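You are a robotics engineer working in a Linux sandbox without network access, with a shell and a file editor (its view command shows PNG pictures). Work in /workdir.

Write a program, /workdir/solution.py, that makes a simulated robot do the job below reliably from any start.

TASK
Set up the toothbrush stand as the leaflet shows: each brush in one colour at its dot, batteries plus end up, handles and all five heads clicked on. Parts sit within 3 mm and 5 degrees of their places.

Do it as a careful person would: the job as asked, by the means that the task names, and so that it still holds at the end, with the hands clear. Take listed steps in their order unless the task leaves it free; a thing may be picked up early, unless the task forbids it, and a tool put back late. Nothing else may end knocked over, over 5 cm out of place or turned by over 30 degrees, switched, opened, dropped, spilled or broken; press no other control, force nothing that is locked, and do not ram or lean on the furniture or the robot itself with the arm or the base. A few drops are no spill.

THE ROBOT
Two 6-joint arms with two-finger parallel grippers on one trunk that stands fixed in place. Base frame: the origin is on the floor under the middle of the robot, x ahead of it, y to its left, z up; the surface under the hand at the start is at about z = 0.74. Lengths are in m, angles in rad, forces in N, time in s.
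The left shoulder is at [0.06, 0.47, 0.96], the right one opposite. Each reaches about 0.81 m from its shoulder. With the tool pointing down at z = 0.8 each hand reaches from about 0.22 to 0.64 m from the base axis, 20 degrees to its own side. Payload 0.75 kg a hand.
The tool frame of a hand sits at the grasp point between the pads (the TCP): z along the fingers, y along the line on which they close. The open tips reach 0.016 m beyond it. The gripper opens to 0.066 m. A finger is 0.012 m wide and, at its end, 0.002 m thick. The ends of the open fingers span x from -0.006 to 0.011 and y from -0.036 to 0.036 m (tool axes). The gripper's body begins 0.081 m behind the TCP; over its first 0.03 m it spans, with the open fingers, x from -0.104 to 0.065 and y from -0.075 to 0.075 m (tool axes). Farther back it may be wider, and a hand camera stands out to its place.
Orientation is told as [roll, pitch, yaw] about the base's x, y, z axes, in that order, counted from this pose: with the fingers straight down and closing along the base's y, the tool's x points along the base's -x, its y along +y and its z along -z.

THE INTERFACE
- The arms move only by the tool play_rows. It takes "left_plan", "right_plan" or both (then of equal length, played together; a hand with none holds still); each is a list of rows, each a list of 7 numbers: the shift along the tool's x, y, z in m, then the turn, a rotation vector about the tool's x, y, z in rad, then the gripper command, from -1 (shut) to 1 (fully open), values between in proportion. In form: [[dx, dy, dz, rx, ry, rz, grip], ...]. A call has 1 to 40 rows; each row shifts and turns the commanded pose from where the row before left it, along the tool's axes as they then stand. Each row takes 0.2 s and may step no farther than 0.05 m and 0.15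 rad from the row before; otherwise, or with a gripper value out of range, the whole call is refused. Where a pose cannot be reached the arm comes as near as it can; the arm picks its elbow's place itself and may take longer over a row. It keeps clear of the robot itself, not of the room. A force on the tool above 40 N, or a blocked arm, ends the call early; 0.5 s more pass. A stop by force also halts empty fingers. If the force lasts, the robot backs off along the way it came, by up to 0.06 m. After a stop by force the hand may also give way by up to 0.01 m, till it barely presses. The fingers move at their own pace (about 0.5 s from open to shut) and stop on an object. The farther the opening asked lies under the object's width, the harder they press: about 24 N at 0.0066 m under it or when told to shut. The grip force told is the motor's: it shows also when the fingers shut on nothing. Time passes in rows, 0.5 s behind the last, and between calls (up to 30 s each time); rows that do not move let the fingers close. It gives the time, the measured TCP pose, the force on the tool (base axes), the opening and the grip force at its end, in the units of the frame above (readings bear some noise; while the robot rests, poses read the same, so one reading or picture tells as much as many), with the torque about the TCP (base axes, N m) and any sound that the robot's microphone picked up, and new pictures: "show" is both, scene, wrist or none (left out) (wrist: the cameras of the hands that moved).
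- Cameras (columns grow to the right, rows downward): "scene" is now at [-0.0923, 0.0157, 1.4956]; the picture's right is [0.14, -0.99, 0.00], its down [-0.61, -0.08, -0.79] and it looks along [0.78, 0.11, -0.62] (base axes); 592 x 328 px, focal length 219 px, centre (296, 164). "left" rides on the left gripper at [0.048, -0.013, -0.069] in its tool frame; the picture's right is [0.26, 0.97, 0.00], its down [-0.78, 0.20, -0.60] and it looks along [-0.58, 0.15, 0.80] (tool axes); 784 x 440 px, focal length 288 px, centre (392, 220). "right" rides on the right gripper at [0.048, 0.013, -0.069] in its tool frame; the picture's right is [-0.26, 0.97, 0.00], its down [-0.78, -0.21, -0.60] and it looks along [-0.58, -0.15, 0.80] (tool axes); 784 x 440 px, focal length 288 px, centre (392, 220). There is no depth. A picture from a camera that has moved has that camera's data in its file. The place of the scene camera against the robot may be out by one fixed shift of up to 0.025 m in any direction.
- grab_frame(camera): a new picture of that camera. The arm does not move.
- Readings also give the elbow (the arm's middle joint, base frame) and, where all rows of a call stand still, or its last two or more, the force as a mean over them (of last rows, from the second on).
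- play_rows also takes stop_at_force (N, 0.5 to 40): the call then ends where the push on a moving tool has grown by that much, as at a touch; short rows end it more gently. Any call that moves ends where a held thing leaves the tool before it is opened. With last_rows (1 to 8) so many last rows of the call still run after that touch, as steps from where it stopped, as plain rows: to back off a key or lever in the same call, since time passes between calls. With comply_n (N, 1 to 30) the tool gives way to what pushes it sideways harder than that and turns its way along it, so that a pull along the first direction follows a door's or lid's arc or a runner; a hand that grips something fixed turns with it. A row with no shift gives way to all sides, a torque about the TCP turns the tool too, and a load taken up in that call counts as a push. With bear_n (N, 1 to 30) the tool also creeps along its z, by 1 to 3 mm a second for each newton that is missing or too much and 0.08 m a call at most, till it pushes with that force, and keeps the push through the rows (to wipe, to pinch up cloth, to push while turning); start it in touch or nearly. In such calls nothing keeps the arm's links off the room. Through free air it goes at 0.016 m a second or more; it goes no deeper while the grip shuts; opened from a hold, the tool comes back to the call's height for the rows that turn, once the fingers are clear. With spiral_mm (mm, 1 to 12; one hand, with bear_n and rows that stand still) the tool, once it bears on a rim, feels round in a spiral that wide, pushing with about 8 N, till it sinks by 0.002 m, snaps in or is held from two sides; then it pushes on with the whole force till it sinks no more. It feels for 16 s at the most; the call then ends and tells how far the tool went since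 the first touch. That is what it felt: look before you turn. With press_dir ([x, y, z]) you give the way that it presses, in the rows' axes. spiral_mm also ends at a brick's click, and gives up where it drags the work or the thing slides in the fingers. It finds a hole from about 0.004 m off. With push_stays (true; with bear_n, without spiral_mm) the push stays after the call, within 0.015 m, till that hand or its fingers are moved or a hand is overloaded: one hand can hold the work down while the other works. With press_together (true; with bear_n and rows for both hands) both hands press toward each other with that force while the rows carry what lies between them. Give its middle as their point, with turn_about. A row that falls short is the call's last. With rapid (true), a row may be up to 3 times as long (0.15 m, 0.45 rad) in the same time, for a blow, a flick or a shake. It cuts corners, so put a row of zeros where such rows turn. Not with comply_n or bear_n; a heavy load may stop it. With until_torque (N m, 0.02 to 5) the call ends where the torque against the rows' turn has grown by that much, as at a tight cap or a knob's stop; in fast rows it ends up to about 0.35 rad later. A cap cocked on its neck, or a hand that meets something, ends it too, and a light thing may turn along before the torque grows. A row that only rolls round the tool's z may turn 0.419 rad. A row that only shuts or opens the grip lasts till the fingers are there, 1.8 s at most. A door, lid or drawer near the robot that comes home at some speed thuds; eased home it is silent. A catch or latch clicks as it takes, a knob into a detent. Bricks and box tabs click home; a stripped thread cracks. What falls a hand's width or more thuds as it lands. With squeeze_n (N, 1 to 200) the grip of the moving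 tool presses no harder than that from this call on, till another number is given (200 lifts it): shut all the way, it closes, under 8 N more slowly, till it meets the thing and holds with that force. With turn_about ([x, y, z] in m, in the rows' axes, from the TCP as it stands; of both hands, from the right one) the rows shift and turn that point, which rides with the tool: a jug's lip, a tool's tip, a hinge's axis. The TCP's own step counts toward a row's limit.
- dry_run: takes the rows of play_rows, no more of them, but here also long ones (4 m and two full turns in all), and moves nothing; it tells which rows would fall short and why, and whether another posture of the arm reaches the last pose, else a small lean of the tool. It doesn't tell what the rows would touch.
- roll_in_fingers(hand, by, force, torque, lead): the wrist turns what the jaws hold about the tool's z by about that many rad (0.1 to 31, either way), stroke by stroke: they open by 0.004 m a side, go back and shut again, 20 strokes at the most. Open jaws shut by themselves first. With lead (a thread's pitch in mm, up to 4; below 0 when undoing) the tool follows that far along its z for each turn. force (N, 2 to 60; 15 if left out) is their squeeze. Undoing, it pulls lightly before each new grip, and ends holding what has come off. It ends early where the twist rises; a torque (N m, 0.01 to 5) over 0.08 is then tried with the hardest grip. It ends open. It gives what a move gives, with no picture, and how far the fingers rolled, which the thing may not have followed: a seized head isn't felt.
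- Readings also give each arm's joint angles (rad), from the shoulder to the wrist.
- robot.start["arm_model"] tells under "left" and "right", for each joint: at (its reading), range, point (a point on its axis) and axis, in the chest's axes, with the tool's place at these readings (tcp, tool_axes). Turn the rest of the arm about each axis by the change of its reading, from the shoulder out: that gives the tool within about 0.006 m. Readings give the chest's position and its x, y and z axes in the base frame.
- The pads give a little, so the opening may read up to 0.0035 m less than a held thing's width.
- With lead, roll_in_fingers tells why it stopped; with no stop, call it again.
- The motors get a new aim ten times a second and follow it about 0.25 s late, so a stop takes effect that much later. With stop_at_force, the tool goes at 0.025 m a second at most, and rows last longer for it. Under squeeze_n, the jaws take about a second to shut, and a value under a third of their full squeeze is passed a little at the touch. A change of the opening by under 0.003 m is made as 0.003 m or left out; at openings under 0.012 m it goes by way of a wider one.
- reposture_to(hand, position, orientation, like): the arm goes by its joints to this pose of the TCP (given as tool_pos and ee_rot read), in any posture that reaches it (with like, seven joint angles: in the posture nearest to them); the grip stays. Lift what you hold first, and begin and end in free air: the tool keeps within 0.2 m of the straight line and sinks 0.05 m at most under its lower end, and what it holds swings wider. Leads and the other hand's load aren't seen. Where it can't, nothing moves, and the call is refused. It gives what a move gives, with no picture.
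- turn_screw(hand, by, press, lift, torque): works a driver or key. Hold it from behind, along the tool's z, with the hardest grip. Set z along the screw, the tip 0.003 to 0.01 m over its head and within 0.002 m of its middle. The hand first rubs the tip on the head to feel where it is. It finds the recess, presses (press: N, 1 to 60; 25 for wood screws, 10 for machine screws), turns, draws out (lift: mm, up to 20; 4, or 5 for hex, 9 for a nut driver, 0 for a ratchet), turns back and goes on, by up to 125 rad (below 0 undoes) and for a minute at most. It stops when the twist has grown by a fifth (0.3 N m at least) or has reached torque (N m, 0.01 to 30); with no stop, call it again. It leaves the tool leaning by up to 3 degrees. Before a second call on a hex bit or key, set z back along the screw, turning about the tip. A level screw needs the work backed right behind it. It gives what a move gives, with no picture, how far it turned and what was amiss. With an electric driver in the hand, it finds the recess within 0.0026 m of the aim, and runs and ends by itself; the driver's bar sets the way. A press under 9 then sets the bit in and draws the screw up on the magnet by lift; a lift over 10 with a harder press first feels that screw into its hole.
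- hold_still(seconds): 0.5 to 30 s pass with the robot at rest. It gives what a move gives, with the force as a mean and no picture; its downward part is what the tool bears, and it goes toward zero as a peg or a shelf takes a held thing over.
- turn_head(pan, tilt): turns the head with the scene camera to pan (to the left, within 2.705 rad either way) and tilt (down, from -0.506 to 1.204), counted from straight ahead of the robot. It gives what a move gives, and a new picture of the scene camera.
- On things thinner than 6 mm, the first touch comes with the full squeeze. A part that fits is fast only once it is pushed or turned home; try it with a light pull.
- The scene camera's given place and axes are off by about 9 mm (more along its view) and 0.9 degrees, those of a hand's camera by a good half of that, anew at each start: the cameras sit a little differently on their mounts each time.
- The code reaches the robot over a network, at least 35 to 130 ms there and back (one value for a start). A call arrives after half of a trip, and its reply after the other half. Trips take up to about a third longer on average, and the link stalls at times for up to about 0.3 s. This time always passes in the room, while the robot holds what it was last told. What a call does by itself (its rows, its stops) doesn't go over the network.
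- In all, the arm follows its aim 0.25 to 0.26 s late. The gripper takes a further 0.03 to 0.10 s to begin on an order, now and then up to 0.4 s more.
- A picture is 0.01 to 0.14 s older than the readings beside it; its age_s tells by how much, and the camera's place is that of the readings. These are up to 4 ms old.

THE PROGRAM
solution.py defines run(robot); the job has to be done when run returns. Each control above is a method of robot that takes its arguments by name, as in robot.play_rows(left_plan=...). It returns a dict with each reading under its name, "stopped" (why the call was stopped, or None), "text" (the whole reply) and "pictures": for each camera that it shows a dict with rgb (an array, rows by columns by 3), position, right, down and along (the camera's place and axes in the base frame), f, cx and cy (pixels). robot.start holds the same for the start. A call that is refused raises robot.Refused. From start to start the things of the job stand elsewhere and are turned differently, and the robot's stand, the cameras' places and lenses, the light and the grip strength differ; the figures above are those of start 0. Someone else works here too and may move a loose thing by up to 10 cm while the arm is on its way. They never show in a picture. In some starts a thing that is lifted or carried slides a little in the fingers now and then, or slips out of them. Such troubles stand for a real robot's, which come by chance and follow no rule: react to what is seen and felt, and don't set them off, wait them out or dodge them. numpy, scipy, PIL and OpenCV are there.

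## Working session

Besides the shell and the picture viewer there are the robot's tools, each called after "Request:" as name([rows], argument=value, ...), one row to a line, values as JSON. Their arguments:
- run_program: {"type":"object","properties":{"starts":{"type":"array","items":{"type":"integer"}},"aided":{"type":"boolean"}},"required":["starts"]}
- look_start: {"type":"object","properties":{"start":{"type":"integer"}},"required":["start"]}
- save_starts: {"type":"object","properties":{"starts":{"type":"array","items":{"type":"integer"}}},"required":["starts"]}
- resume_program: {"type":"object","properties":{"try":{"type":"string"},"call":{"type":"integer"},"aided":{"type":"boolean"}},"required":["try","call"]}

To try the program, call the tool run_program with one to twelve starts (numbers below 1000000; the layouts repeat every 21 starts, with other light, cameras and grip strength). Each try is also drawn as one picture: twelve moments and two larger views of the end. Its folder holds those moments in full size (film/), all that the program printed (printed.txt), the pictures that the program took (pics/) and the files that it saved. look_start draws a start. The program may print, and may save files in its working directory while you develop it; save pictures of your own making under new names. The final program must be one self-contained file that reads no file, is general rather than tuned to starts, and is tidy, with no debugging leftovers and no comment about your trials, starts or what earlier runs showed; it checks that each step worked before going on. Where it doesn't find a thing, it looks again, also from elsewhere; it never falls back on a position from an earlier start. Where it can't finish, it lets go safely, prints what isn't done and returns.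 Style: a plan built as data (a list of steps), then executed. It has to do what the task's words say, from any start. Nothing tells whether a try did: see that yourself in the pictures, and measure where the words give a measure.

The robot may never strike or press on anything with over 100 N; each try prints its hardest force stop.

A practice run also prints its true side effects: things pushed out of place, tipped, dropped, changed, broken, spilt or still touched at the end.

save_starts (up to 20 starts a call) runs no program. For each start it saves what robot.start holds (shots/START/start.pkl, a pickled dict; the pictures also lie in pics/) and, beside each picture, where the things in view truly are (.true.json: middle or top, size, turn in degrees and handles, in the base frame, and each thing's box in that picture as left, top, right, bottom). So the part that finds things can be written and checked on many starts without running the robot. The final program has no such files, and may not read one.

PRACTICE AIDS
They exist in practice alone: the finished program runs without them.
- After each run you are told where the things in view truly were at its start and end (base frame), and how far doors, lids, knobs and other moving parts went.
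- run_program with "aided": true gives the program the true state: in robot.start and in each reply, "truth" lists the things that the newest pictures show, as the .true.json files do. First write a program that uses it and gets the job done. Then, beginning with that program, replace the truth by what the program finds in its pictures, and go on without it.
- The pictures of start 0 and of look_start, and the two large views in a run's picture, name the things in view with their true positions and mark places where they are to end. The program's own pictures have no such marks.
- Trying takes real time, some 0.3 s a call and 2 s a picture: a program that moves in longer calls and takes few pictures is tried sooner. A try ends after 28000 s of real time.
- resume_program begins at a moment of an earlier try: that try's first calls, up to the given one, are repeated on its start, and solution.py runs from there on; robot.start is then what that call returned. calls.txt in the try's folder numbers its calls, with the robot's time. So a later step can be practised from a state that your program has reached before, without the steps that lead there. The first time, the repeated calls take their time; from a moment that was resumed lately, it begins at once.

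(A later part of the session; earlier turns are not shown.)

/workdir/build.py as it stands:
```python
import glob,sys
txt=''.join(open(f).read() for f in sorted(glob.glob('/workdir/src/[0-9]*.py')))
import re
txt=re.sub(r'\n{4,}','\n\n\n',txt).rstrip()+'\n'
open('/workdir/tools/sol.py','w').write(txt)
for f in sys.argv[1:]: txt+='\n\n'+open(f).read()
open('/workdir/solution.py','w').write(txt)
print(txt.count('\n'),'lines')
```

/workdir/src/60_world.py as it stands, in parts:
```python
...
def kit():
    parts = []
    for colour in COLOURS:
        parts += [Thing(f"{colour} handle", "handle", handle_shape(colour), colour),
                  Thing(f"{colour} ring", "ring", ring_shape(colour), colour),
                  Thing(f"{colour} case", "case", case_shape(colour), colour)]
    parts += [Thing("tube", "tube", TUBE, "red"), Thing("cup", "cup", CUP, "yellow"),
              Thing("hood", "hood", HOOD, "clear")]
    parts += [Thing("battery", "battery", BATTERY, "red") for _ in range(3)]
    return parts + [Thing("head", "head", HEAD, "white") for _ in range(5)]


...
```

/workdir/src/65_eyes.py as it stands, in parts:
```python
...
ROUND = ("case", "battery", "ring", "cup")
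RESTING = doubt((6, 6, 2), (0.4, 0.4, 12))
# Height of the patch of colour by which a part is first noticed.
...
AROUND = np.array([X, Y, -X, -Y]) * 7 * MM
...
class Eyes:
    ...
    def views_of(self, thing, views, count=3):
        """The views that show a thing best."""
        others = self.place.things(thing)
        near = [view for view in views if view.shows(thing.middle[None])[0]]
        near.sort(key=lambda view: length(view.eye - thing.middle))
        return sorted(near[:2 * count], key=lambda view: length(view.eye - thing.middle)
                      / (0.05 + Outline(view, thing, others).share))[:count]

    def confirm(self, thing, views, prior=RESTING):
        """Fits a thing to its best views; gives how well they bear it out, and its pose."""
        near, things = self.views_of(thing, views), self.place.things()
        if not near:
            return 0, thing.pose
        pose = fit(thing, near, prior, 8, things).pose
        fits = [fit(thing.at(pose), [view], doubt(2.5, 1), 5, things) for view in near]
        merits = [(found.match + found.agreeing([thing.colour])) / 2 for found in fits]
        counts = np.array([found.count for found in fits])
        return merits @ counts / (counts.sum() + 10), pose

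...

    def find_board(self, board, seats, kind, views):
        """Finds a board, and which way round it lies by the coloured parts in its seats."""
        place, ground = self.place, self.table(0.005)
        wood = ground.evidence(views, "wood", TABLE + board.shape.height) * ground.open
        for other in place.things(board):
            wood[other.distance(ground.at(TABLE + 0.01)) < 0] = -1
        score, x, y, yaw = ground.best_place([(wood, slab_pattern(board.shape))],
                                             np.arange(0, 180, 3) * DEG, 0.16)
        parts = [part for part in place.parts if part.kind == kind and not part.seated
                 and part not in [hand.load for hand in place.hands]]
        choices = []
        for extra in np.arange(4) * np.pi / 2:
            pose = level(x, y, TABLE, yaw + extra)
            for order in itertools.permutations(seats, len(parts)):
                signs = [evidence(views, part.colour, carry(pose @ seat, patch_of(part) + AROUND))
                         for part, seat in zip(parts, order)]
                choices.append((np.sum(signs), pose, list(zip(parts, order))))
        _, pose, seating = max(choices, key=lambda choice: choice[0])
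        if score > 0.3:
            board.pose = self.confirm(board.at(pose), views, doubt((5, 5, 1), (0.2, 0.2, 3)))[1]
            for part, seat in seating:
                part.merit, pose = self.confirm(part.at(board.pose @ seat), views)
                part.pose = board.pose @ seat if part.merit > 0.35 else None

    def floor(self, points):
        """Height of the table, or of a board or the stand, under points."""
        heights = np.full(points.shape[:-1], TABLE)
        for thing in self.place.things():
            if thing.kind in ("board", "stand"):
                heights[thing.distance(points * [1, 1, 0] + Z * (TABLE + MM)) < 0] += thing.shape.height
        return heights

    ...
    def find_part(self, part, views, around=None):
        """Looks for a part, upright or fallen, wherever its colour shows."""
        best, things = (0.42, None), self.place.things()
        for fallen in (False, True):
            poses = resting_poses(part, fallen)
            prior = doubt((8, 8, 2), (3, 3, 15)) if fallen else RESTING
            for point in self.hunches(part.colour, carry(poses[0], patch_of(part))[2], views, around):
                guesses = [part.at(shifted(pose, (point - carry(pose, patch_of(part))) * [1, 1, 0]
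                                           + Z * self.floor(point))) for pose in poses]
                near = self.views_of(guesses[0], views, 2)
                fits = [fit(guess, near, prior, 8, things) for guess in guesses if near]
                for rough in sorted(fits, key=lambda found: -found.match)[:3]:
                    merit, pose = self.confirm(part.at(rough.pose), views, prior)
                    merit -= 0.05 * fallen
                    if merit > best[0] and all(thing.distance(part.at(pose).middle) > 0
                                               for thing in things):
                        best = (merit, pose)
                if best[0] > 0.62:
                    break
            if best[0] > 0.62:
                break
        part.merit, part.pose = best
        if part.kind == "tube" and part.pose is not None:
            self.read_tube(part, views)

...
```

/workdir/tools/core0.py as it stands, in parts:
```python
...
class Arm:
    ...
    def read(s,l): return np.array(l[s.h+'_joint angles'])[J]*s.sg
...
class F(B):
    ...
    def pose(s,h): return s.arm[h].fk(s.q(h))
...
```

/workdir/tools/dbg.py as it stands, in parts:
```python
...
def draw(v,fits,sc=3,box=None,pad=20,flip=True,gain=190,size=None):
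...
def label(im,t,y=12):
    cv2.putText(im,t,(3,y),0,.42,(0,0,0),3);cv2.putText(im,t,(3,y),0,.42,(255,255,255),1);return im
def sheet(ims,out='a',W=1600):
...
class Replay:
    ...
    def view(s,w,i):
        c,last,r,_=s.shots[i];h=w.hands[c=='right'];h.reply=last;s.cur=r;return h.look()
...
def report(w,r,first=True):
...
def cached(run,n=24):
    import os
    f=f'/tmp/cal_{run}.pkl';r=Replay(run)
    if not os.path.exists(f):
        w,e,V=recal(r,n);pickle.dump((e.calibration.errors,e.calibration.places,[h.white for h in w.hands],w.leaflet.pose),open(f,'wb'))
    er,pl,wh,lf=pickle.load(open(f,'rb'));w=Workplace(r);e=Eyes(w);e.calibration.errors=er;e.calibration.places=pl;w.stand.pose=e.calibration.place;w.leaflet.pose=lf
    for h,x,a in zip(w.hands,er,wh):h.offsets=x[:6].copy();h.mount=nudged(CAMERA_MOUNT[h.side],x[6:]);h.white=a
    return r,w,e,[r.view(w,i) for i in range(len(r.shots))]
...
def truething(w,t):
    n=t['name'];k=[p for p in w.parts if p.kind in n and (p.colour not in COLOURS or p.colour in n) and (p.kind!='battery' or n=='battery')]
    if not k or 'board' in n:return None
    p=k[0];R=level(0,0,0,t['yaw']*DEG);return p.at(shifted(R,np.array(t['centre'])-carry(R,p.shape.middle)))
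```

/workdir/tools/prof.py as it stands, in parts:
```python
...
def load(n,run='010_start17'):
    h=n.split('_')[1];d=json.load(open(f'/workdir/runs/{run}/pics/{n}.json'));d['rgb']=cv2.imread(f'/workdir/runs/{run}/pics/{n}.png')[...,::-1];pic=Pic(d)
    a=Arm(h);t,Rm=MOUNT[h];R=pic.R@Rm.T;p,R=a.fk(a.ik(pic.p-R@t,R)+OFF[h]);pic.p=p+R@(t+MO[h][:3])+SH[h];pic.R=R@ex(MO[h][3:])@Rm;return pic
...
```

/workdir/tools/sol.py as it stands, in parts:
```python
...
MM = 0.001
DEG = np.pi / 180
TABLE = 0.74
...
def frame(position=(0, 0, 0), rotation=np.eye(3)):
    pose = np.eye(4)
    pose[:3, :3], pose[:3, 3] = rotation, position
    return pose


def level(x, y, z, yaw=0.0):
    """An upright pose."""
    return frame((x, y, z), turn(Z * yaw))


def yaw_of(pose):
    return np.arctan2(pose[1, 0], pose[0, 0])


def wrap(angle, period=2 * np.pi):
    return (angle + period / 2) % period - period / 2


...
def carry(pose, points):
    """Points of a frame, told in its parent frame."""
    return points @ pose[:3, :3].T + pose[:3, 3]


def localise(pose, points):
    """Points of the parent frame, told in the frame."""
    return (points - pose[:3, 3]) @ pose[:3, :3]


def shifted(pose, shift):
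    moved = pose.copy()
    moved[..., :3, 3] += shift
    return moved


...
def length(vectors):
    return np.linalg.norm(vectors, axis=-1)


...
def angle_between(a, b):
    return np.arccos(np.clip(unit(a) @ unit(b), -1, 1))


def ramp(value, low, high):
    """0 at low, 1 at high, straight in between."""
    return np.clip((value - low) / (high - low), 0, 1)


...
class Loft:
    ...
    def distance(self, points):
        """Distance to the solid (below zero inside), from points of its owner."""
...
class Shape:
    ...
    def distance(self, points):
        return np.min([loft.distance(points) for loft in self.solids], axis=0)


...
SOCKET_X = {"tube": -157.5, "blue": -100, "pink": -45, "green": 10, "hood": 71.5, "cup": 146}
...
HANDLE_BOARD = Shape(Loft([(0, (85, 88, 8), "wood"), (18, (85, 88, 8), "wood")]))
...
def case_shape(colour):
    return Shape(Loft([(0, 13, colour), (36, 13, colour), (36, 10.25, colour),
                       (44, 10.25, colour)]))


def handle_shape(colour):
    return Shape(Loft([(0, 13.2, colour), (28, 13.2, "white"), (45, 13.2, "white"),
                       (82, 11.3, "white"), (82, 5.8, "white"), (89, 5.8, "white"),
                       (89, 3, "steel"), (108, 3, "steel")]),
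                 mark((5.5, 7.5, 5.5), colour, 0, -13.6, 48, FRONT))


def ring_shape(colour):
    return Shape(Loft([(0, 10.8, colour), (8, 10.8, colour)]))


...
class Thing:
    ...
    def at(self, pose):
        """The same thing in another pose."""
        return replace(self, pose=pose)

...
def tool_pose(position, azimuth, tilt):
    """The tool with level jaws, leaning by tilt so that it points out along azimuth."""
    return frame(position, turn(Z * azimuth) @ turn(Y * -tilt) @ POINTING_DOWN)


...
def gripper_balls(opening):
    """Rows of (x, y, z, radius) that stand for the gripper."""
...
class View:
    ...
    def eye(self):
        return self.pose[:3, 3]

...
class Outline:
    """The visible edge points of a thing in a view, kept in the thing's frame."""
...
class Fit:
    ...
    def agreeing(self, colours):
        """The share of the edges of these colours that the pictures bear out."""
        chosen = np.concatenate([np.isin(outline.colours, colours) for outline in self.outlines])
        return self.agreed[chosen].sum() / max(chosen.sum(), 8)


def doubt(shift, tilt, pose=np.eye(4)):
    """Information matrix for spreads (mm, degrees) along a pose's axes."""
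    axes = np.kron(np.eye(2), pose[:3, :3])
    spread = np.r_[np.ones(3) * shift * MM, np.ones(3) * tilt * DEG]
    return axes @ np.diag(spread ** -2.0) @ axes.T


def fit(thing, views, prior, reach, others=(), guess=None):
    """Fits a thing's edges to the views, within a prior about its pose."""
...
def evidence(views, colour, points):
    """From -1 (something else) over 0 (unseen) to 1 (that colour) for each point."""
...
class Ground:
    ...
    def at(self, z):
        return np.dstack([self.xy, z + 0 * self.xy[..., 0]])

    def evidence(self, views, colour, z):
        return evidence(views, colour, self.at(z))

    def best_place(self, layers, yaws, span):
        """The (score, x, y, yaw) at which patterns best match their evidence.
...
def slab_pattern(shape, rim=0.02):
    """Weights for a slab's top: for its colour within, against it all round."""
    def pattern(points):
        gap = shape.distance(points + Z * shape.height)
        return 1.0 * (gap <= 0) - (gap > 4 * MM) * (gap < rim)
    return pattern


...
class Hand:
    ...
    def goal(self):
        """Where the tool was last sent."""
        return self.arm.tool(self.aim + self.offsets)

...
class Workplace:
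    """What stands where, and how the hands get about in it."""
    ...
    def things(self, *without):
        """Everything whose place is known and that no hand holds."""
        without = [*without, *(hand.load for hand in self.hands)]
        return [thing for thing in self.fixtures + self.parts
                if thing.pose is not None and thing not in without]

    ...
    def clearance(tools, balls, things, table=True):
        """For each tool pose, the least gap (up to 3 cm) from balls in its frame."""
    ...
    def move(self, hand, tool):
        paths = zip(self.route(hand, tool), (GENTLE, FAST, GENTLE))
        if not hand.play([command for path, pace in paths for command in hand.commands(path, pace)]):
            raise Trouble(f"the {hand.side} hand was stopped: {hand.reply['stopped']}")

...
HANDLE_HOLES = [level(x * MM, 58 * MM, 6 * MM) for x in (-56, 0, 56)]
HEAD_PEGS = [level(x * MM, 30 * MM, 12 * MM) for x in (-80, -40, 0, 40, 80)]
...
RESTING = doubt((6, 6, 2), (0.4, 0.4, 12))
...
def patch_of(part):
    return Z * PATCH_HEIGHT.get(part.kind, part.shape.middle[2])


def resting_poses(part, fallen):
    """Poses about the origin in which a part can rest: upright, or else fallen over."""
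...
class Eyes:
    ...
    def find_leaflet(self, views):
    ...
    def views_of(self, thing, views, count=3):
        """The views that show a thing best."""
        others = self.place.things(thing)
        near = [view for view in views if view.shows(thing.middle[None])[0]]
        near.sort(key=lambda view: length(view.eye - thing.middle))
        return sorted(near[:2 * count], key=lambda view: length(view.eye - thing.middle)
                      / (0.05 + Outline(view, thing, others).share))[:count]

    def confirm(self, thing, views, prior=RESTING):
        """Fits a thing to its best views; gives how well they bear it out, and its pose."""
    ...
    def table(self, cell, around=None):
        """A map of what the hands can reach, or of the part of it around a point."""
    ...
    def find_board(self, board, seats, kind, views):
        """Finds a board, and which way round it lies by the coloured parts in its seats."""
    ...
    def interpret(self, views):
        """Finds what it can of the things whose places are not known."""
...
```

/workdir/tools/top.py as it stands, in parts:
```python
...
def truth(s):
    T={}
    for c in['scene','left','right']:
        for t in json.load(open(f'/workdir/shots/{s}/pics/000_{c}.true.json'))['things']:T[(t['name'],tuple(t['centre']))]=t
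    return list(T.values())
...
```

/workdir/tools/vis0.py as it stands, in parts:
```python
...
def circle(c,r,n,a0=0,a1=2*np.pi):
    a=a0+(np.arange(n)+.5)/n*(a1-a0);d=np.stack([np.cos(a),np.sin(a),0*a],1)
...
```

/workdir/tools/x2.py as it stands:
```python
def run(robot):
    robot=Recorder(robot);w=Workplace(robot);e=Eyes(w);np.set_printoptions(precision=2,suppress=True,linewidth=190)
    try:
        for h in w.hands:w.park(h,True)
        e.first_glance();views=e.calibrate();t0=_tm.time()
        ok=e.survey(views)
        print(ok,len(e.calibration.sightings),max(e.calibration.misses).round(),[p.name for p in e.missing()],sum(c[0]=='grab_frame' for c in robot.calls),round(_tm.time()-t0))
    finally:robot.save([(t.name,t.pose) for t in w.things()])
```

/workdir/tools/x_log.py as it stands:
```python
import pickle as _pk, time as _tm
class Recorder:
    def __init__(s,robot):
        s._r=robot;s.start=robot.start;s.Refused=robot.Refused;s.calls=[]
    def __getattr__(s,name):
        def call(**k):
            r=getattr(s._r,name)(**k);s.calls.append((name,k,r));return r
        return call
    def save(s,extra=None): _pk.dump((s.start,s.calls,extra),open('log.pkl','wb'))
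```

```bash
cd /workdir/tools; cat > t10.py <<'E'
from dbg import *
import sys
ims=[]
for run in['014_start0','014_start10']:
    r,w,e,V=cached(run,20);T=list(r.truth.values());V=V[:34];e.find_leaflet(V);e.interpret(V[::-1]);print(run,report(w,r),[(p.name,round(float(p.merit),2)) for p in w.parts if getattr(p,'merit',1)<.52])
    st=[t for t in T if 'stand' in t['name']][0];off=np.r_[w.stand.pose[:2,3]-st['centre'][:2],0];print(off*1e3,w.leaflet.pose[:2,3])
    th=[x for x in (truething(w,t) for t in T) if x]
    for x in th:
        x.pose=shifted(x.pose,off)
        if min(length(p.middle-x.middle) for p in w.things())>.012:
            near=e.views_of(x,V);F=[fit(x,[v],RESTING,10,th) for v in near];print(x.name,x.middle,evidence(V,x.colour,carry(x.pose,patch_of(x))[None]),e.confirm(x,V)[0],[(round(f.match,2),((f.pose-x.pose)[:3,3]*1e3).round()) for f in F])
            ims+=[label(draw(v,f,size=(200,260)),x.name) for v,f in zip(near,F)]
    print([(p.name,p.middle) for p in w.things() if p in w.parts and min(length(p.middle-x.middle) for x in th)>.012])
sheet(ims)
E
timeout 400 python t10.py
```

```text
014_start0 ['blue handle [-1.  0. -0.] yaw-154 upTrue', 'blue ring [ 9. -3. -2.] yaw0 upTrue', 'pink ring [ 7. -2. -2.] yaw0 upTrue', 'green handle [ 3. -1. -7.] yaw-0 upTrue', 'green ring [ 8. -2. -2.] yaw0 upTrue', 'tube [ 3.  1. -0.] yaw-179 upTrue', 'MISSING battery', 'head [ 7. -1. -3.] yaw1 upTrue', 'head [ 7. -2. -2.] yaw1 upTrue'] [('green handle', 0.44), ('battery', 0.42)]
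[4.36 3.19 0.  ] [0.74 0.02]
battery [0.53 0.44 0.77] [-0.11] 0.43470244434978667 [(np.float64(0.24), array([-2.,  0., -0.])), (np.float64(0.73), array([-3.,  0., -2.])), (np.float64(0.52), array([-3., -1., -2.]))]
[('head', array([ 0.47, -0.44,  0.79])), ('head', array([ 0.46, -0.48,  0.79]))]
014_start10 ['blue handle [ 91. 113.  -5.] yaw68 upTrue', 'MISSING blue case', 'pink handle [101. -77.  -6.] yaw-89 upTrue', 'MISSING pink case', 'MISSING green handle', 'MISSING battery'] [('blue handle', 0.46), ('blue case', 0.42), ('pink handle', 0.45), ('pink case', 0.42), ('green handle', 0.42), ('battery', 0.52), ('battery', 0.42)]
[-5.   -1.14  0.  ] [ 0.75 -0.03]
blue case [0.68 0.35 0.76] [0.64] 0.8113207547169812 [(np.float64(0.98), array([ 2.,  1., -1.])), (np.float64(0.97), array([ 2.,  1., -1.])), (np.float64(0.94), array([ 2., -2., -1.]))]
battery [0.42 0.44 0.77] [0.3] 0.4148204747159116 [(np.float64(0.18), array([ 2., -0., -0.])), (np.float64(0.67), array([ 1.,  0., -1.])), (np.float64(0.82), array([ 1., -1., -2.]))]
pink case [0.69 0.27 0.76] [0.93] 0.7955725733880643 [(np.float64(0.94), array([ 2.,  0., -1.])), (np.float64(0.92), array([ 3.,  1., -2.])), (np.float64(0.74), array([ 3.,  1., -1.]))]
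blue handle [0.59 0.23 0.8 ] [0.64] 0.5179017276070251 [(np.float64(0.64), array([ 2.,  1., -2.])), (np.float64(0.6), array([ 3., -0., -1.])), (np.float64(0.65), array([ 2.,  1., -0.]))]
pink handle [0.59 0.35 0.8 ] [-0.08] 0.5068955514516914 [(np.float64(0.66), array([ 3.,  4., -3.])), (np.float64(0.52), array([ 3.,  2., -1.])), (np.float64(0.72), array([ 4.,  1., -0.]))]
green handle [0.59 0.29 0.8 ] [0.52] 0.5050719402462226 [(np.float64(0.66), array([ 2.,  2., -2.])), (np.float64(0.68), array([ 2.,  1., -1.])), (np.float64(0.64), array([ 2.,  1., -1.]))]
[('blue handle', array([0.68, 0.35, 0.8 ])), ('pink handle', array([0.69, 0.27, 0.79])), ('head', array([ 0.4 , -0.27,  0.79])), ('head', array([ 0.38, -0.3 ,  0.79])), ('head', array([ 0.36, -0.34,  0.79])), ('head', array([ 0.34, -0.37,  0.79]))]
```

View /workdir/view/a.png

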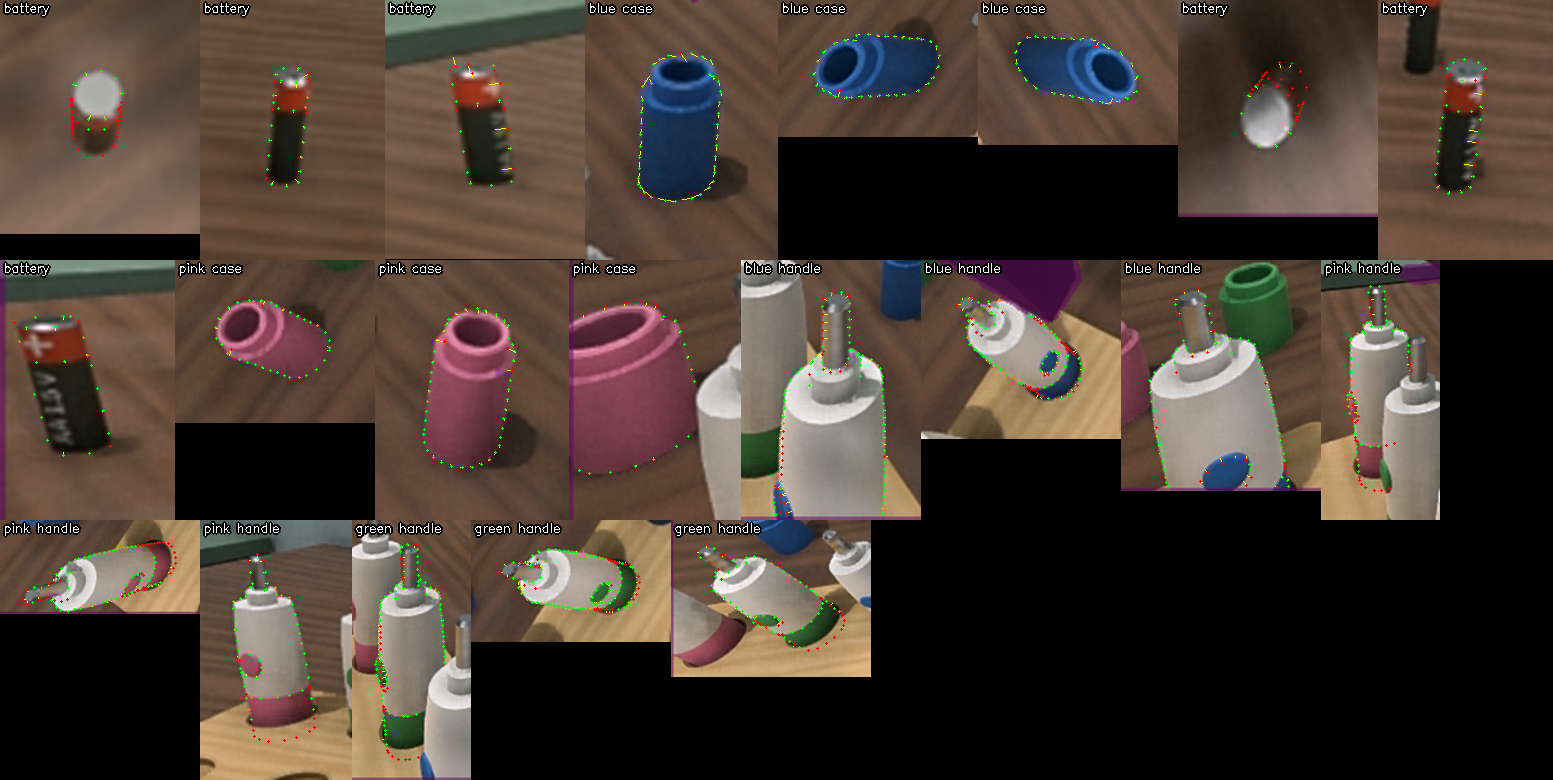

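```bash
cd /workdir/tools; cat > t10.py <<'E'
from dbg import *
ims=[]
for run in['014_start0','014_start10','014_start2','013_start3']:
    r,w,e,V=cached(run,20 if '014' in run else 24);T=list(r.truth.values());V=V[:34];e.find_leaflet(V)
    g=e.table(.005);wood=g.evidence(V,'wood',TABLE+.018)*g.open;ims.append(cv2.resize(cv2.cvtColor(((wood[::-1,::-1]+1)*127).astype('u1'),cv2.COLOR_GRAY2BGR),None,fx=2,fy=2))
    print(np.array(g.best_place([(wood,slab_pattern(HANDLE_BOARD))],np.arange(0,180,3)*DEG,.16))/[1,1,1,DEG],[(t['centre'],t['yaw']) for t in T if t['name'] in('handle board','green brush handle')])
    e.find_board(w.handle_board,HANDLE_HOLES,'handle',V);print(w.handle_board.pose is not None and (w.handle_board.pose[:3,3],yaw_of(w.handle_board.pose)/DEG),[p.merit for p in w.parts if hasattr(p,'merit')])
sheet(ims)
E
timeout 400 python t10.py
```

```text
[0.7  0.58 0.25 6.  ] [([0.659, 0.26, 0.8], -85.0)]
(array([0.57, 0.25, 0.74]), np.float64(8.104323041441356)) [np.float64(0.007553006439580245), np.float64(0.08473542733808173), np.float64(0.01226395937661755)]
[  0.68   0.51   0.29 177.  ] [([0.594, 0.292, 0.8], -91.0)]
(array([0.51, 0.29, 0.74]), np.float64(-0.852345933292787)) [np.float64(0.01836612976597497), np.float64(0.04307135708403327), np.float64(0.029243670235400712)]
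[ 0.66  0.5   0.54 93.  ] [([0.556, 0.529, 0.8], -89.0)]
(array([0.5 , 0.53, 0.74]), np.float64(-88.48893955633307)) [np.float64(0.5394180593326343), np.float64(0.40664896775018095), np.float64(0.5834947992873063)]
[  0.67   0.45   0.27 177.  ] [([0.504, 0.263, 0.8], -94.0)]
(array([0.45, 0.27, 0.74]), np.float64(-94.44421517838128)) [np.float64(0.5279416068883551), np.float64(0.6178166663196323), np.float64(0.5538591656686637)]
```

View /workdir/view/a.png

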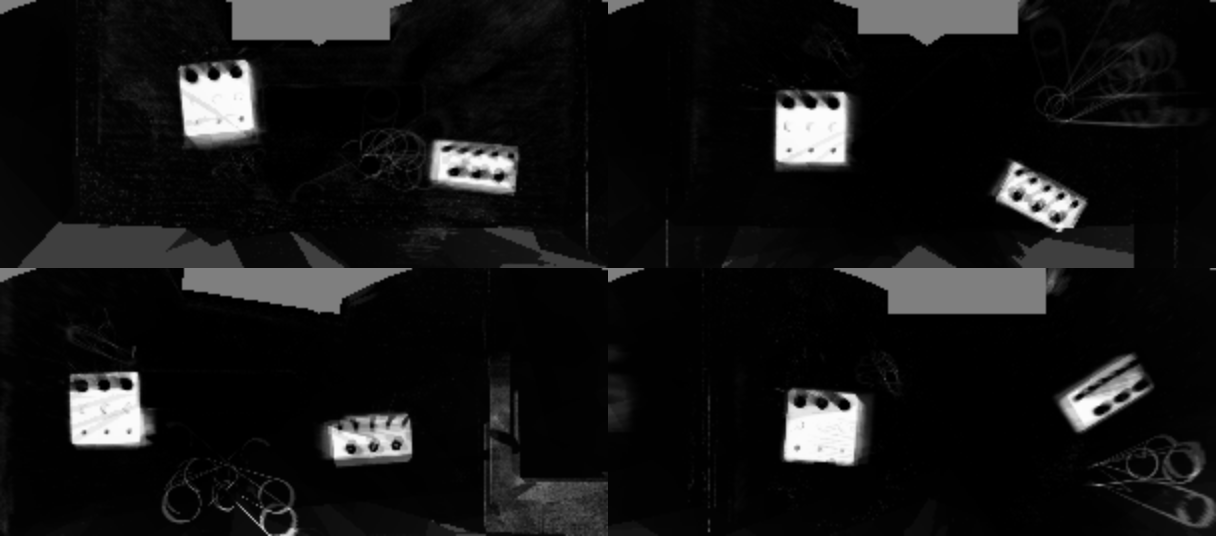

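```bash
cd /workdir/src; python - <<'E'
s=open('65_eyes.py').read()
a=s.index('    def find_board(');b=s.index('    def floor(')
s=s[:a]+'''    def find_board(self, board, seats, kind, views):
        """Finds a board by its wood and its filled seats, and the coloured parts in those."""
        place, ground = self.place, self.table(0.004)
        wood = ground.evidence(views, "wood", TABLE + board.shape.height) * ground.open
        for other in place.things(board):
            wood[other.distance(ground.at(TABLE + 0.01)) < 0] = -1
        parts = [part for part in place.parts if part.kind == kind and not part.seated
                 and part not in [hand.load for hand in place.hands]]

        def spots(points):
            away = np.min([length(points[..., :2] - seat[:2, 3]) for seat in seats], axis=0)
            return (away < 0.028) * 0.25 - (away < 0.012) * 1.25

        layers = [(wood, slab_pattern(board.shape))] * 2 + [(wood, spots)] * bool(parts)
        score, x, y, yaw = ground.best_place(layers, np.arange(0, 360, 3) * DEG, 0.15)
        if score < 0.3:
            return
        board.pose = level(x, y, TABLE, yaw)
        board.pose = self.confirm(board, views, doubt((3, 3, 1), (0.2, 0.2, 2)))[1]
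        for part in parts:
            poses = [board.pose @ seat for seat in seats]
            pose = max(poses, key=lambda pose: evidence(
                views, part.colour, carry(pose, patch_of(part) + AROUND)).sum())
            part.merit, pose = self.confirm(part.at(pose), views, doubt((4, 4, 1), (0.2, 0.2, 2)))
            part.pose = pose if part.merit > 0.3 else None

'''+s[b:]
s=s.replace('''        merits = [(found.match + found.agreeing([thing.colour])) / 2 for found in fits]
''','''        merits = [np.sqrt(found.match * found.agreeing([thing.colour])) for found in fits]
''')
s=s.replace('''        near.sort(key=lambda view: length(view.eye - thing.middle))
        return sorted(near[:2 * count], key=lambda view: length(view.eye - thing.middle)
                      / (0.05 + Outline(view, thing, others).share))[:count]
''','''
        def cost(view):
            end_on = angle_between(view.eye - thing.middle, thing.pose[:3, 2]) < 20 * DEG
            return length(view.eye - thing.middle) * (1 + (end_on and thing.kind in SLIM))

        return sorted(sorted(near, key=cost)[:2 * count], key=lambda view: cost(view)
                      / (0.05 + Outline(view, thing, others).share))[:count]
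''')
s=s.replace('''RESTING = ''','''SLIM = ("battery", "handle", "head")
RESTING = ''',1)
open('65_eyes.py','w').write(s)
s=open('60_world.py').read()
s=s.replace('''        parts += [Thing(f"{colour} handle", "handle", handle_shape(colour), colour),
                  Thing(f"{colour} ring", "ring", ring_shape(colour), colour),
                  Thing(f"{colour} case", "case", case_shape(colour), colour)]''','''        parts += [Thing(f"{colour} case", "case", case_shape(colour), colour),
                  Thing(f"{colour} handle", "handle", handle_shape(colour), colour),
                  Thing(f"{colour} ring", "ring", ring_shape(colour), colour)]''')
open('60_world.py','w').write(s)
E
cd ..; python build.py tools/x_log.py tools/x2.py; cd tools; cat > t9.py <<'E'
from dbg import *
import sys
for run in sys.argv[1:]:
    r,w,e,V=cached(run,24 if '013' in run else 14 if run=='014_start2' else 20);V=V[:36];t1=time.time();e.find_leaflet(V);e.interpret(V[::-1])
    print(run,round(time.time()-t1),report(w,r),[(p.name,round(float(p.merit),2)) for p in w.parts if getattr(p,'merit',1)<.5],[np.round(p.inks,3) for p in w.parts if hasattr(p,'inks')],flush=True)
E
(timeout 400 python t9.py 014_start0 014_start10 014_start2 014_start5 > /tmp/o1 2>&1 &  timeout 400 python t9.py 013_start8 013_start19 013_start14 013_start3 >/tmp/o2 2>&1; wait; cat /tmp/o1 /tmp/o2)
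```

```text
1404 lines
014_start0 11 ['tube [ 3.  1. -0.] yaw-179 upTrue', 'MISSING battery', 'head [ 7. -1. -3.] yaw2 upTrue', 'head [ 8. -1. -3.] yaw2 upTrue'] [('battery', 0.42)] [array([0.04, 0.04])]
014_start10 12 [] [] [array([0.01, 0.04])]
014_start2 10 ['blue ring [ 8. -2. -1.] yaw0 upTrue', 'battery [-7. -1. -0.] yaw0 upTrue', 'head [ 8.  0. -1.] yaw1 upTrue', 'head [ 9.  0. -1.] yaw1 upTrue', 'head [ 9.  0. -1.] yaw1 upTrue'] [('pink handle', 0.49), ('battery', 0.42)] [array([0.04, 0.01])]
014_start5 10 [] [('pink handle', 0.47)] [array([0.04, 0.14])]
013_start8 15 [] [('battery', 0.48)] [array([0.02, 0.04])]
013_start19 12 [] [('battery', 0.47)] [array([0.04, 0.02])]
013_start14 11 [] [('pink ring', 0.44)] [array([0.  , 0.16], dtype=float32)]
013_start3 17 ['blue ring [-4. -1.  1.] yaw0 upFalse', 'pink ring [-3. -2. -1.] yaw0 upFalse', 'MISSING green ring'] [('blue handle', 0.44), ('pink ring', 0.47), ('green ring', 0.42)] [array([0.16, 0.03], dtype=float32)]
```

```bash
cd /workdir/src; python - <<'E'
s=open('65_eyes.py').read()
a=s.index('        board.pose = level(x, y, TABLE, yaw)\n        board.pose = self.confirm');b=s.index('    def floor(')
s=s[:a]+'''
        def sign(part, pose):
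            return evidence(views, part.colour, carry(pose, patch_of(part) + AROUND)).sum()

        pose = max((level(x, y, TABLE, yaw + flip) for flip in (0, np.pi)), key=lambda pose: sum(
            max(sign(part, pose @ seat) for seat in seats) for part in parts))
        board.pose = self.confirm(board.at(pose), views, doubt((3, 3, 1), (0.2, 0.2, 2)))[1]
        for part in parts:
            pose = max((board.pose @ seat for seat in seats), key=lambda pose: sign(part, pose))
            part.merit, pose = self.confirm(part.at(pose), views, doubt((4, 4, 1), (0.2, 0.2, 2)))
            part.pose = pose if part.merit > 0.3 else None

'''+s[b:]
s=s.replace('best, things = (0.42, None)','best, things = (0.33 if part.kind == "battery" else 0.42, None)')
open('65_eyes.py','w').write(s)
E
cat > 70_grasps.py <<'E'


# ---------------------------------------------------------- choosing grasps

PINCH = np.array([3.7, 0, 10]) * MM
TILTS = np.array([-45, -30, -15, 0, 8, 16, 24, 32, 40, 48, 56]) * DEG
AZIMUTHS = np.arange(0, 360, 10) * DEG
JAW_MARGIN = 5 * MM
# Grips of each kind, best first: height, width (mm), and for a flat place the
# azimuth of the tool (degrees, or half a turn from that).
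GRIPS = {"case": [(30, 26, None)],
         "battery": [(47, 14.3, None), (30, 14.3, None)],
         "handle": [(68, 24, None)],
         "ring": [(7.7, 21.6, None)],
         "head": [(24, 12.1, None), (36, 10.2, None), (48, 8.2, None)],
         "hood": [(70, 40, 90)],
         "tube": [(98, 8.2, 0), (32, 28, None)],
         "cup": [(64, 55.9, None)]}
SQUEEZE = {"hood": 12, "tube": 10, "cup": 10}


@dataclass
class Move:
    """One hand takes a part by a grasp (the tool in the part's frame) to a pose."""
    hand: Hand
    grasp: np.ndarray
    width: float
    goal: np.ndarray
    cost: float


def stand_off(part, grasp):
    """How far the tool backs out along its fingers to be well clear of the part."""
    skin = localise(grasp, part.shape.skin)
    between = np.abs(skin[:, 0] - PINCH[0]) < 0.03
    return 0.028 - skin[between, 2].min(initial=0)


class Grasps:
    """Rates all ways to hold a part, by hand, grip, tilt and azimuth."""

    def __init__(self, place, part):
        self.place, self.part, self.grips = place, part, GRIPS[part.kind]
        self.tools = np.array([[[tool_pose(Z * height * MM, azimuth, tilt) @ frame(-PINCH)
                                 for azimuth in AZIMUTHS] for tilt in TILTS]
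                               for height, _, _ in self.grips])
        self.own = np.zeros(self.tools.shape[:3])
        for number, (_, width, azimuth) in enumerate(self.grips):
            gaps = place.clearance(self.tools[number].reshape(-1, 4, 4), gripper_balls(width * MM),
                                   [part.at(np.eye(4))], table=False)
            fits = gaps.reshape(len(TILTS), -1) > -1.5 * MM
            if azimuth is not None:
                fits &= np.abs(wrap(AZIMUTHS - azimuth * DEG, np.pi)) < DEG
            awkward = 0.3 * number + ((TILTS - 16 * DEG) / (50 * DEG)) ** 2 + 0.5 * (TILTS < 0)
            self.own[number] = np.where(fits, awkward[:, None], np.inf)

    def costs(self, pose, things):
        """What it costs to have the part in a pose, for every way to hold it."""
        costs = np.full((2, *self.own.shape), np.inf)
        things = [thing for thing in things
                  if length(thing.middle - pose[:3, 3]) < thing.shape.radius + 0.3]
        for side, hand in enumerate(self.place.hands):
            for number, (_, width, _) in enumerate(self.grips):
                tools = pose @ self.tools[number]
                leeway = np.minimum(hand.arm.leeway(tools.reshape(-1, 4, 4)),
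                                    hand.arm.leeway(shifted(tools, Z * 0.04).reshape(-1, 4, 4)))
                leeway = leeway.reshape(tools.shape[:2])
                live = (leeway > 0.03) & np.isfinite(self.own[number])
                if not live.any():
                    continue
                tools, balls = tools[live], gripper_balls(width * MM + 2 * JAW_MARGIN)
                gaps = self.place.clearance(tools, balls, things)
                for shift in [*(Z * np.array([[0.02], [0.045], [0.075]])),
                              *(-tools[:, :3, 2] * np.array([[[0.02]], [[0.045]]]))]:
                    free = gaps > 0
                    gaps[free] = np.minimum(gaps[free], self.place.clearance(
                        shifted(tools, shift)[free], balls, things))
                cost = (2.5 * ramp(gaps, 12 * MM, 0) ** 2 + 1.5 * ramp(leeway[live], 0.3, 0) ** 2
                        + self.own[number][live])
                costs[side, number][live] = np.where(gaps > 0.5 * MM, cost, np.inf)
        return costs

    def join(self, starts, ends, goal, turns):
        """The cheapest move between two cost tables, the goal turned by any of some steps."""
        totals = np.array([starts + np.roll(ends, -steps, axis=-1) for steps in turns])
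        choice, side, *way = np.unravel_index(totals.argmin(), totals.shape)
        return Move(self.place.hands[side], self.tools[tuple(way)], self.grips[way[0]][1] * MM,
                    goal @ level(0, 0, 0, AZIMUTHS[turns[choice]]), totals.min())

    def turns(self):
        """The azimuth steps by which the part may be turned without a difference."""
        count = len(AZIMUTHS)
        return (range(count) if self.part.kind in ROUND
                else (0, count // 2) if self.part.kind == "hood" else (0,))

    def plan(self, goal, spots):
        """The moves that bring the part to a goal: directly, or by way of one of the spots."""
        things, anyhow = self.place.things(self.part), range(len(AZIMUTHS))
        starts, ends = self.costs(self.part.pose, things), self.costs(goal, things)
        best = [self.join(starts, ends, goal, self.turns())]
        for spot in spots if best[0].cost > 4 else ():
            middles = self.costs(spot, things)
            for steps in (0,) if self.part.kind in ROUND else anyhow:
                there = np.roll(middles, -steps, axis=-1)
                moves = [self.join(starts, there, spot @ level(0, 0, 0, AZIMUTHS[steps]),
                                   anyhow if self.part.kind in ROUND else (0,)),
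                         self.join(there, ends, goal, self.turns())]
                if sum(move.cost for move in moves) + 1 < sum(move.cost for move in best):
                    best = moves
        return best
E
cd ..; python build.py; cd tools; python - <<'E'
import json,glob
T=json.load(open(glob.glob('/workdir/shots/0/pics/*scene*.true.json')[0]));print(type(T),str(T)[:700]);print(glob.glob('/workdir/shots/0/pics/*'))
E
cat top.py | head -30
```

```text
1496 lines
<class 'dict'> {'time_s': 0.0, 'things': [{'name': 'toothbrush stand', 'centre': [0.578, -0.061, 0.759], 'size': [0.38, 0.085, 0.039], 'yaw': -89.0, 'tilt': 0, 'foot_top_z': [0.74, 0.779], 'box': [290, 189, 380, 215]}, {'name': 'blue battery case', 'centre': [0.443, 0.003, 0.762], 'size': [0.026, 0.026, 0.044], 'yaw': -178.0, 'tilt': 0, 'foot_top_z': [0.74, 0.784], 'box': [314, 218, 321, 230]}, {'name': 'battery', 'centre': [0.528, 0.441, 0.765], 'size': [0.014, 0.014, 0.05], 'yaw': 96.0, 'tilt': 0, 'foot_top_z': [0.74, 0.79], 'box': [216, 190, 222, 200]}, {'name': 'blue marker ring', 'centre': [0.397, -0.451, 0.764], 'size': [0.022, 0.022, 0.008], 'yaw': 83.0, 'tilt': 0, 'foot_top_z': [0.76, 0.768], 'box'
['/workdir/shots/0/pics/000_scene.png', '/workdir/shots/0/pics/000_left.json', '/workdir/shots/0/pics/000_left.png', '/workdir/shots/0/pics/000_scene.json', '/workdir/shots/0/pics/000_scene.true.json', '/workdir/shots/0/pics/000_right.true.json', '/workdir/shots/0/pics/000_right.png', '/workdir/shots/0/pics/000_left.true.json', '/workdir/shots/0/pics/000_right.json']
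import json,cv2,numpy as np
from core0 import *
def truth(s):
    T={}
    for c in['scene','left','right']:
        for t in json.load(open(f'/workdir/shots/{s}/pics/000_{c}.true.json'))['things']:T[(t['name'],tuple(t['centre']))]=t
    return list(T.values())
ims=[]
S=290
for s in range(20):
    im=np.full((int(.85*S),int(1.35*S),3),255,'u1');px=lambda p:(int((.75-p[1])*S),int((.9-p[0])*S))
    for y in(.47,-.47):
        cv2.circle(im,px((.06,y)),int(.58*S),(200,200,200),1);cv2.circle(im,px((.06,y)),int(.73*S),(230,200,200),1)
    for t in truth(s):
        c=np.array(t['centre'][:2]);R=Rz(np.radians(t['yaw']))[:2,:2];n=t['name']
        col=(0,0,0)
        for k,v in dict(pink=(200,100,255),green=(0,160,0),blue=(255,0,0),cup=(0,200,230),tube=(0,0,255),hood=(255,200,100)).items():
            if k in n:col=v
        P=[px(c+R@[a*t['size'][0]/2,b*t['size'][1]/2]) for a,b in[(1,1),(-1,1),(-1,-1),(1,-1)]]
        cv2.polylines(im,[np.array(P)],True,col,1) if t['size'][0]>.1 else cv2.fillPoly(im,[np.array(P)],col)
        if 'stand' in n:
            cv2.circle(im,px(c+R@[.146,0]),7,(0,200,230),1);cv2.circle(im,px(c+R@[-.157,0]),4,(0,0,255),1)
            for x in(-.1,-.045,.01):cv2.circle(im,px(c+R@[x,0]),3,(0,0,0),1);cv2.circle(im,px(c+R@[x,-.029]),1,(0,0,0),1)
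    cv2.putText(im,str(s),(5,20),0,.6,(0,0,0),1);cv2.rectangle(im,(0,0),im.shape[1::-1],(0,0,0),1);ims.append(im)
cv2.imwrite('/workdir/view/a.png',np.vstack([np.hstack(ims[i:i+4]) for i in range(0,20,4)]))
```

```bash
cd /workdir/tools; cat >> dbg.py <<'E'
class Stub:
    def __init__(s,n):s.start=pickle.load(open(f'/workdir/shots/{n}/start.pkl','rb'))
def truths(s):
    T={}
    for c in['scene','left','right']:
        for t in json.load(open(f'/workdir/shots/{s}/pics/000_{c}.true.json'))['things']:T[(t['name'],tuple(t['centre']))]=t
    return list(T.values())
def world(s):
    w=Workplace(Stub(s));T=truths(s);L=lambda t,z=TABLE:level(*t['centre'][:2],z,t['yaw']*DEG)
    w.stand.pose=L([t for t in T if 'stand' in t['name']][0]);w.leaflet.pose=level(.75,w.stand.pose[1,3]*.5,TABLE,-np.pi/2)
    for t in T:
        x=truething(w,t)
        if x and x.kind!='head':
            p=[p for p in w.parts if p.name==x.name and p.pose is None][0];p.pose=x.pose
            if t['tilt']>45:
                q=resting_poses(p,True)[2];p.pose=shifted(q,np.r_[t['centre'][:2],TABLE]-carry(q,p.shape.middle)*[1,1,0])
    def mid(k):
        P=[p.pose for p in w.parts if p.kind==k and p.pose is not None];return np.mean([p[:3,3] for p in P],0),yaw_of(P[0]),len(P)
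    c,y,n=mid('handle');w.handle_board.pose=level(*c[:2],TABLE,y)@level(0,-.058,0)
    c,y,n2=mid('ring');w.peg_board.pose=level(*c[:2],TABLE,y+np.pi)@level(0,.025,0)
    for h,peg in zip([p for p in w.parts if p.kind=='head'],HEAD_PEGS):h.pose=w.peg_board.pose@peg
    return w
def topview(w,S=290,txt=''):
    im=np.full((int(.75*S),int(1.35*S),3),255,'u1');px=lambda p:np.c_[(.75-p[:,1])*S,(.9-p[:,0])*S].astype(np.int32)
    for y in(.47,-.47):cv2.circle(im,tuple(px(np.array([[.06,y]]))[0].tolist()),int(.6*S),(200,200,200),1)
    C=dict(pink=(200,100,255),green=(0,160,0),blue=(255,0,0),yellow=(0,200,230),red=(0,0,255),clear=(255,200,100),wood=(150,210,230),white=(170,170,170))
    for t in w.things():
        cv2.fillConvexPoly(im,cv2.convexHull(px(carry(t.pose,t.shape.skin))),C[t.colour])
        if t.kind=='stand':
            for k,x in SOCKET_X.items():cv2.circle(im,tuple(px(carry(t.pose,np.array([[x*MM,-.015,0]])))[0].tolist()),3,C.get(k,(0,0,0)),-1)
    cv2.rectangle(im,(0,0),im.shape[1::-1],(0,0,0),1);return label(im,txt)
def describe(m):
    z=m.grasp[:3,2];T=m.goal@m.grasp
    return f"{m.hand.side[0].upper()}{np.degrees(np.arccos(-z[2]))*(1 if m.grasp[2,0]<.01 else -1):.0f}@{np.degrees(np.arctan2(-T[0,1],T[1,1])):.0f}w{m.width*1e3:.0f}={m.cost:.1f}"
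E
cat > t11.py <<'E'
from dbg import *
ims=[]
for s in range(20):
    w=world(s);ims.append(topview(w,txt=str(s)));out=[];t0=time.time()
    for p in w.things():
        if p in w.parts:
            g=Grasps(w,p);c=g.costs(p.pose,w.things(p))
            if c.min()>2:out.append(f'{p.name}:{c.min():.1f}')
    print(s,round(time.time()-t0,1),[p.name for p in w.parts if p.pose is None],out)
sheet(ims)
E
timeout 500 python t11.py
```

```text
0 3.7 [] []
1 3.6 [] ['hood:inf']
2 3.0 ['green case'] []
3 2.9 [] ['pink case:inf']
4 3.9 [] []
5 3.4 [] []
6 3.1 [] ['cup:2.3']
7 2.6 ['blue ring', 'green ring'] ['hood:inf']
8 3.1 [] []
9 2.3 [] ['cup:inf']
10 3.4 [] ['green case:inf']
11 2.9 [] ['battery:2.9']
12 3.5 [] ['cup:inf']
13 2.2 [] []
14 3.4 [] []
15 2.8 [] []
16 3.1 [] ['hood:inf']
17 2.9 [] ['hood:inf']
18 3.3 [] []
19 2.6 [] []
```

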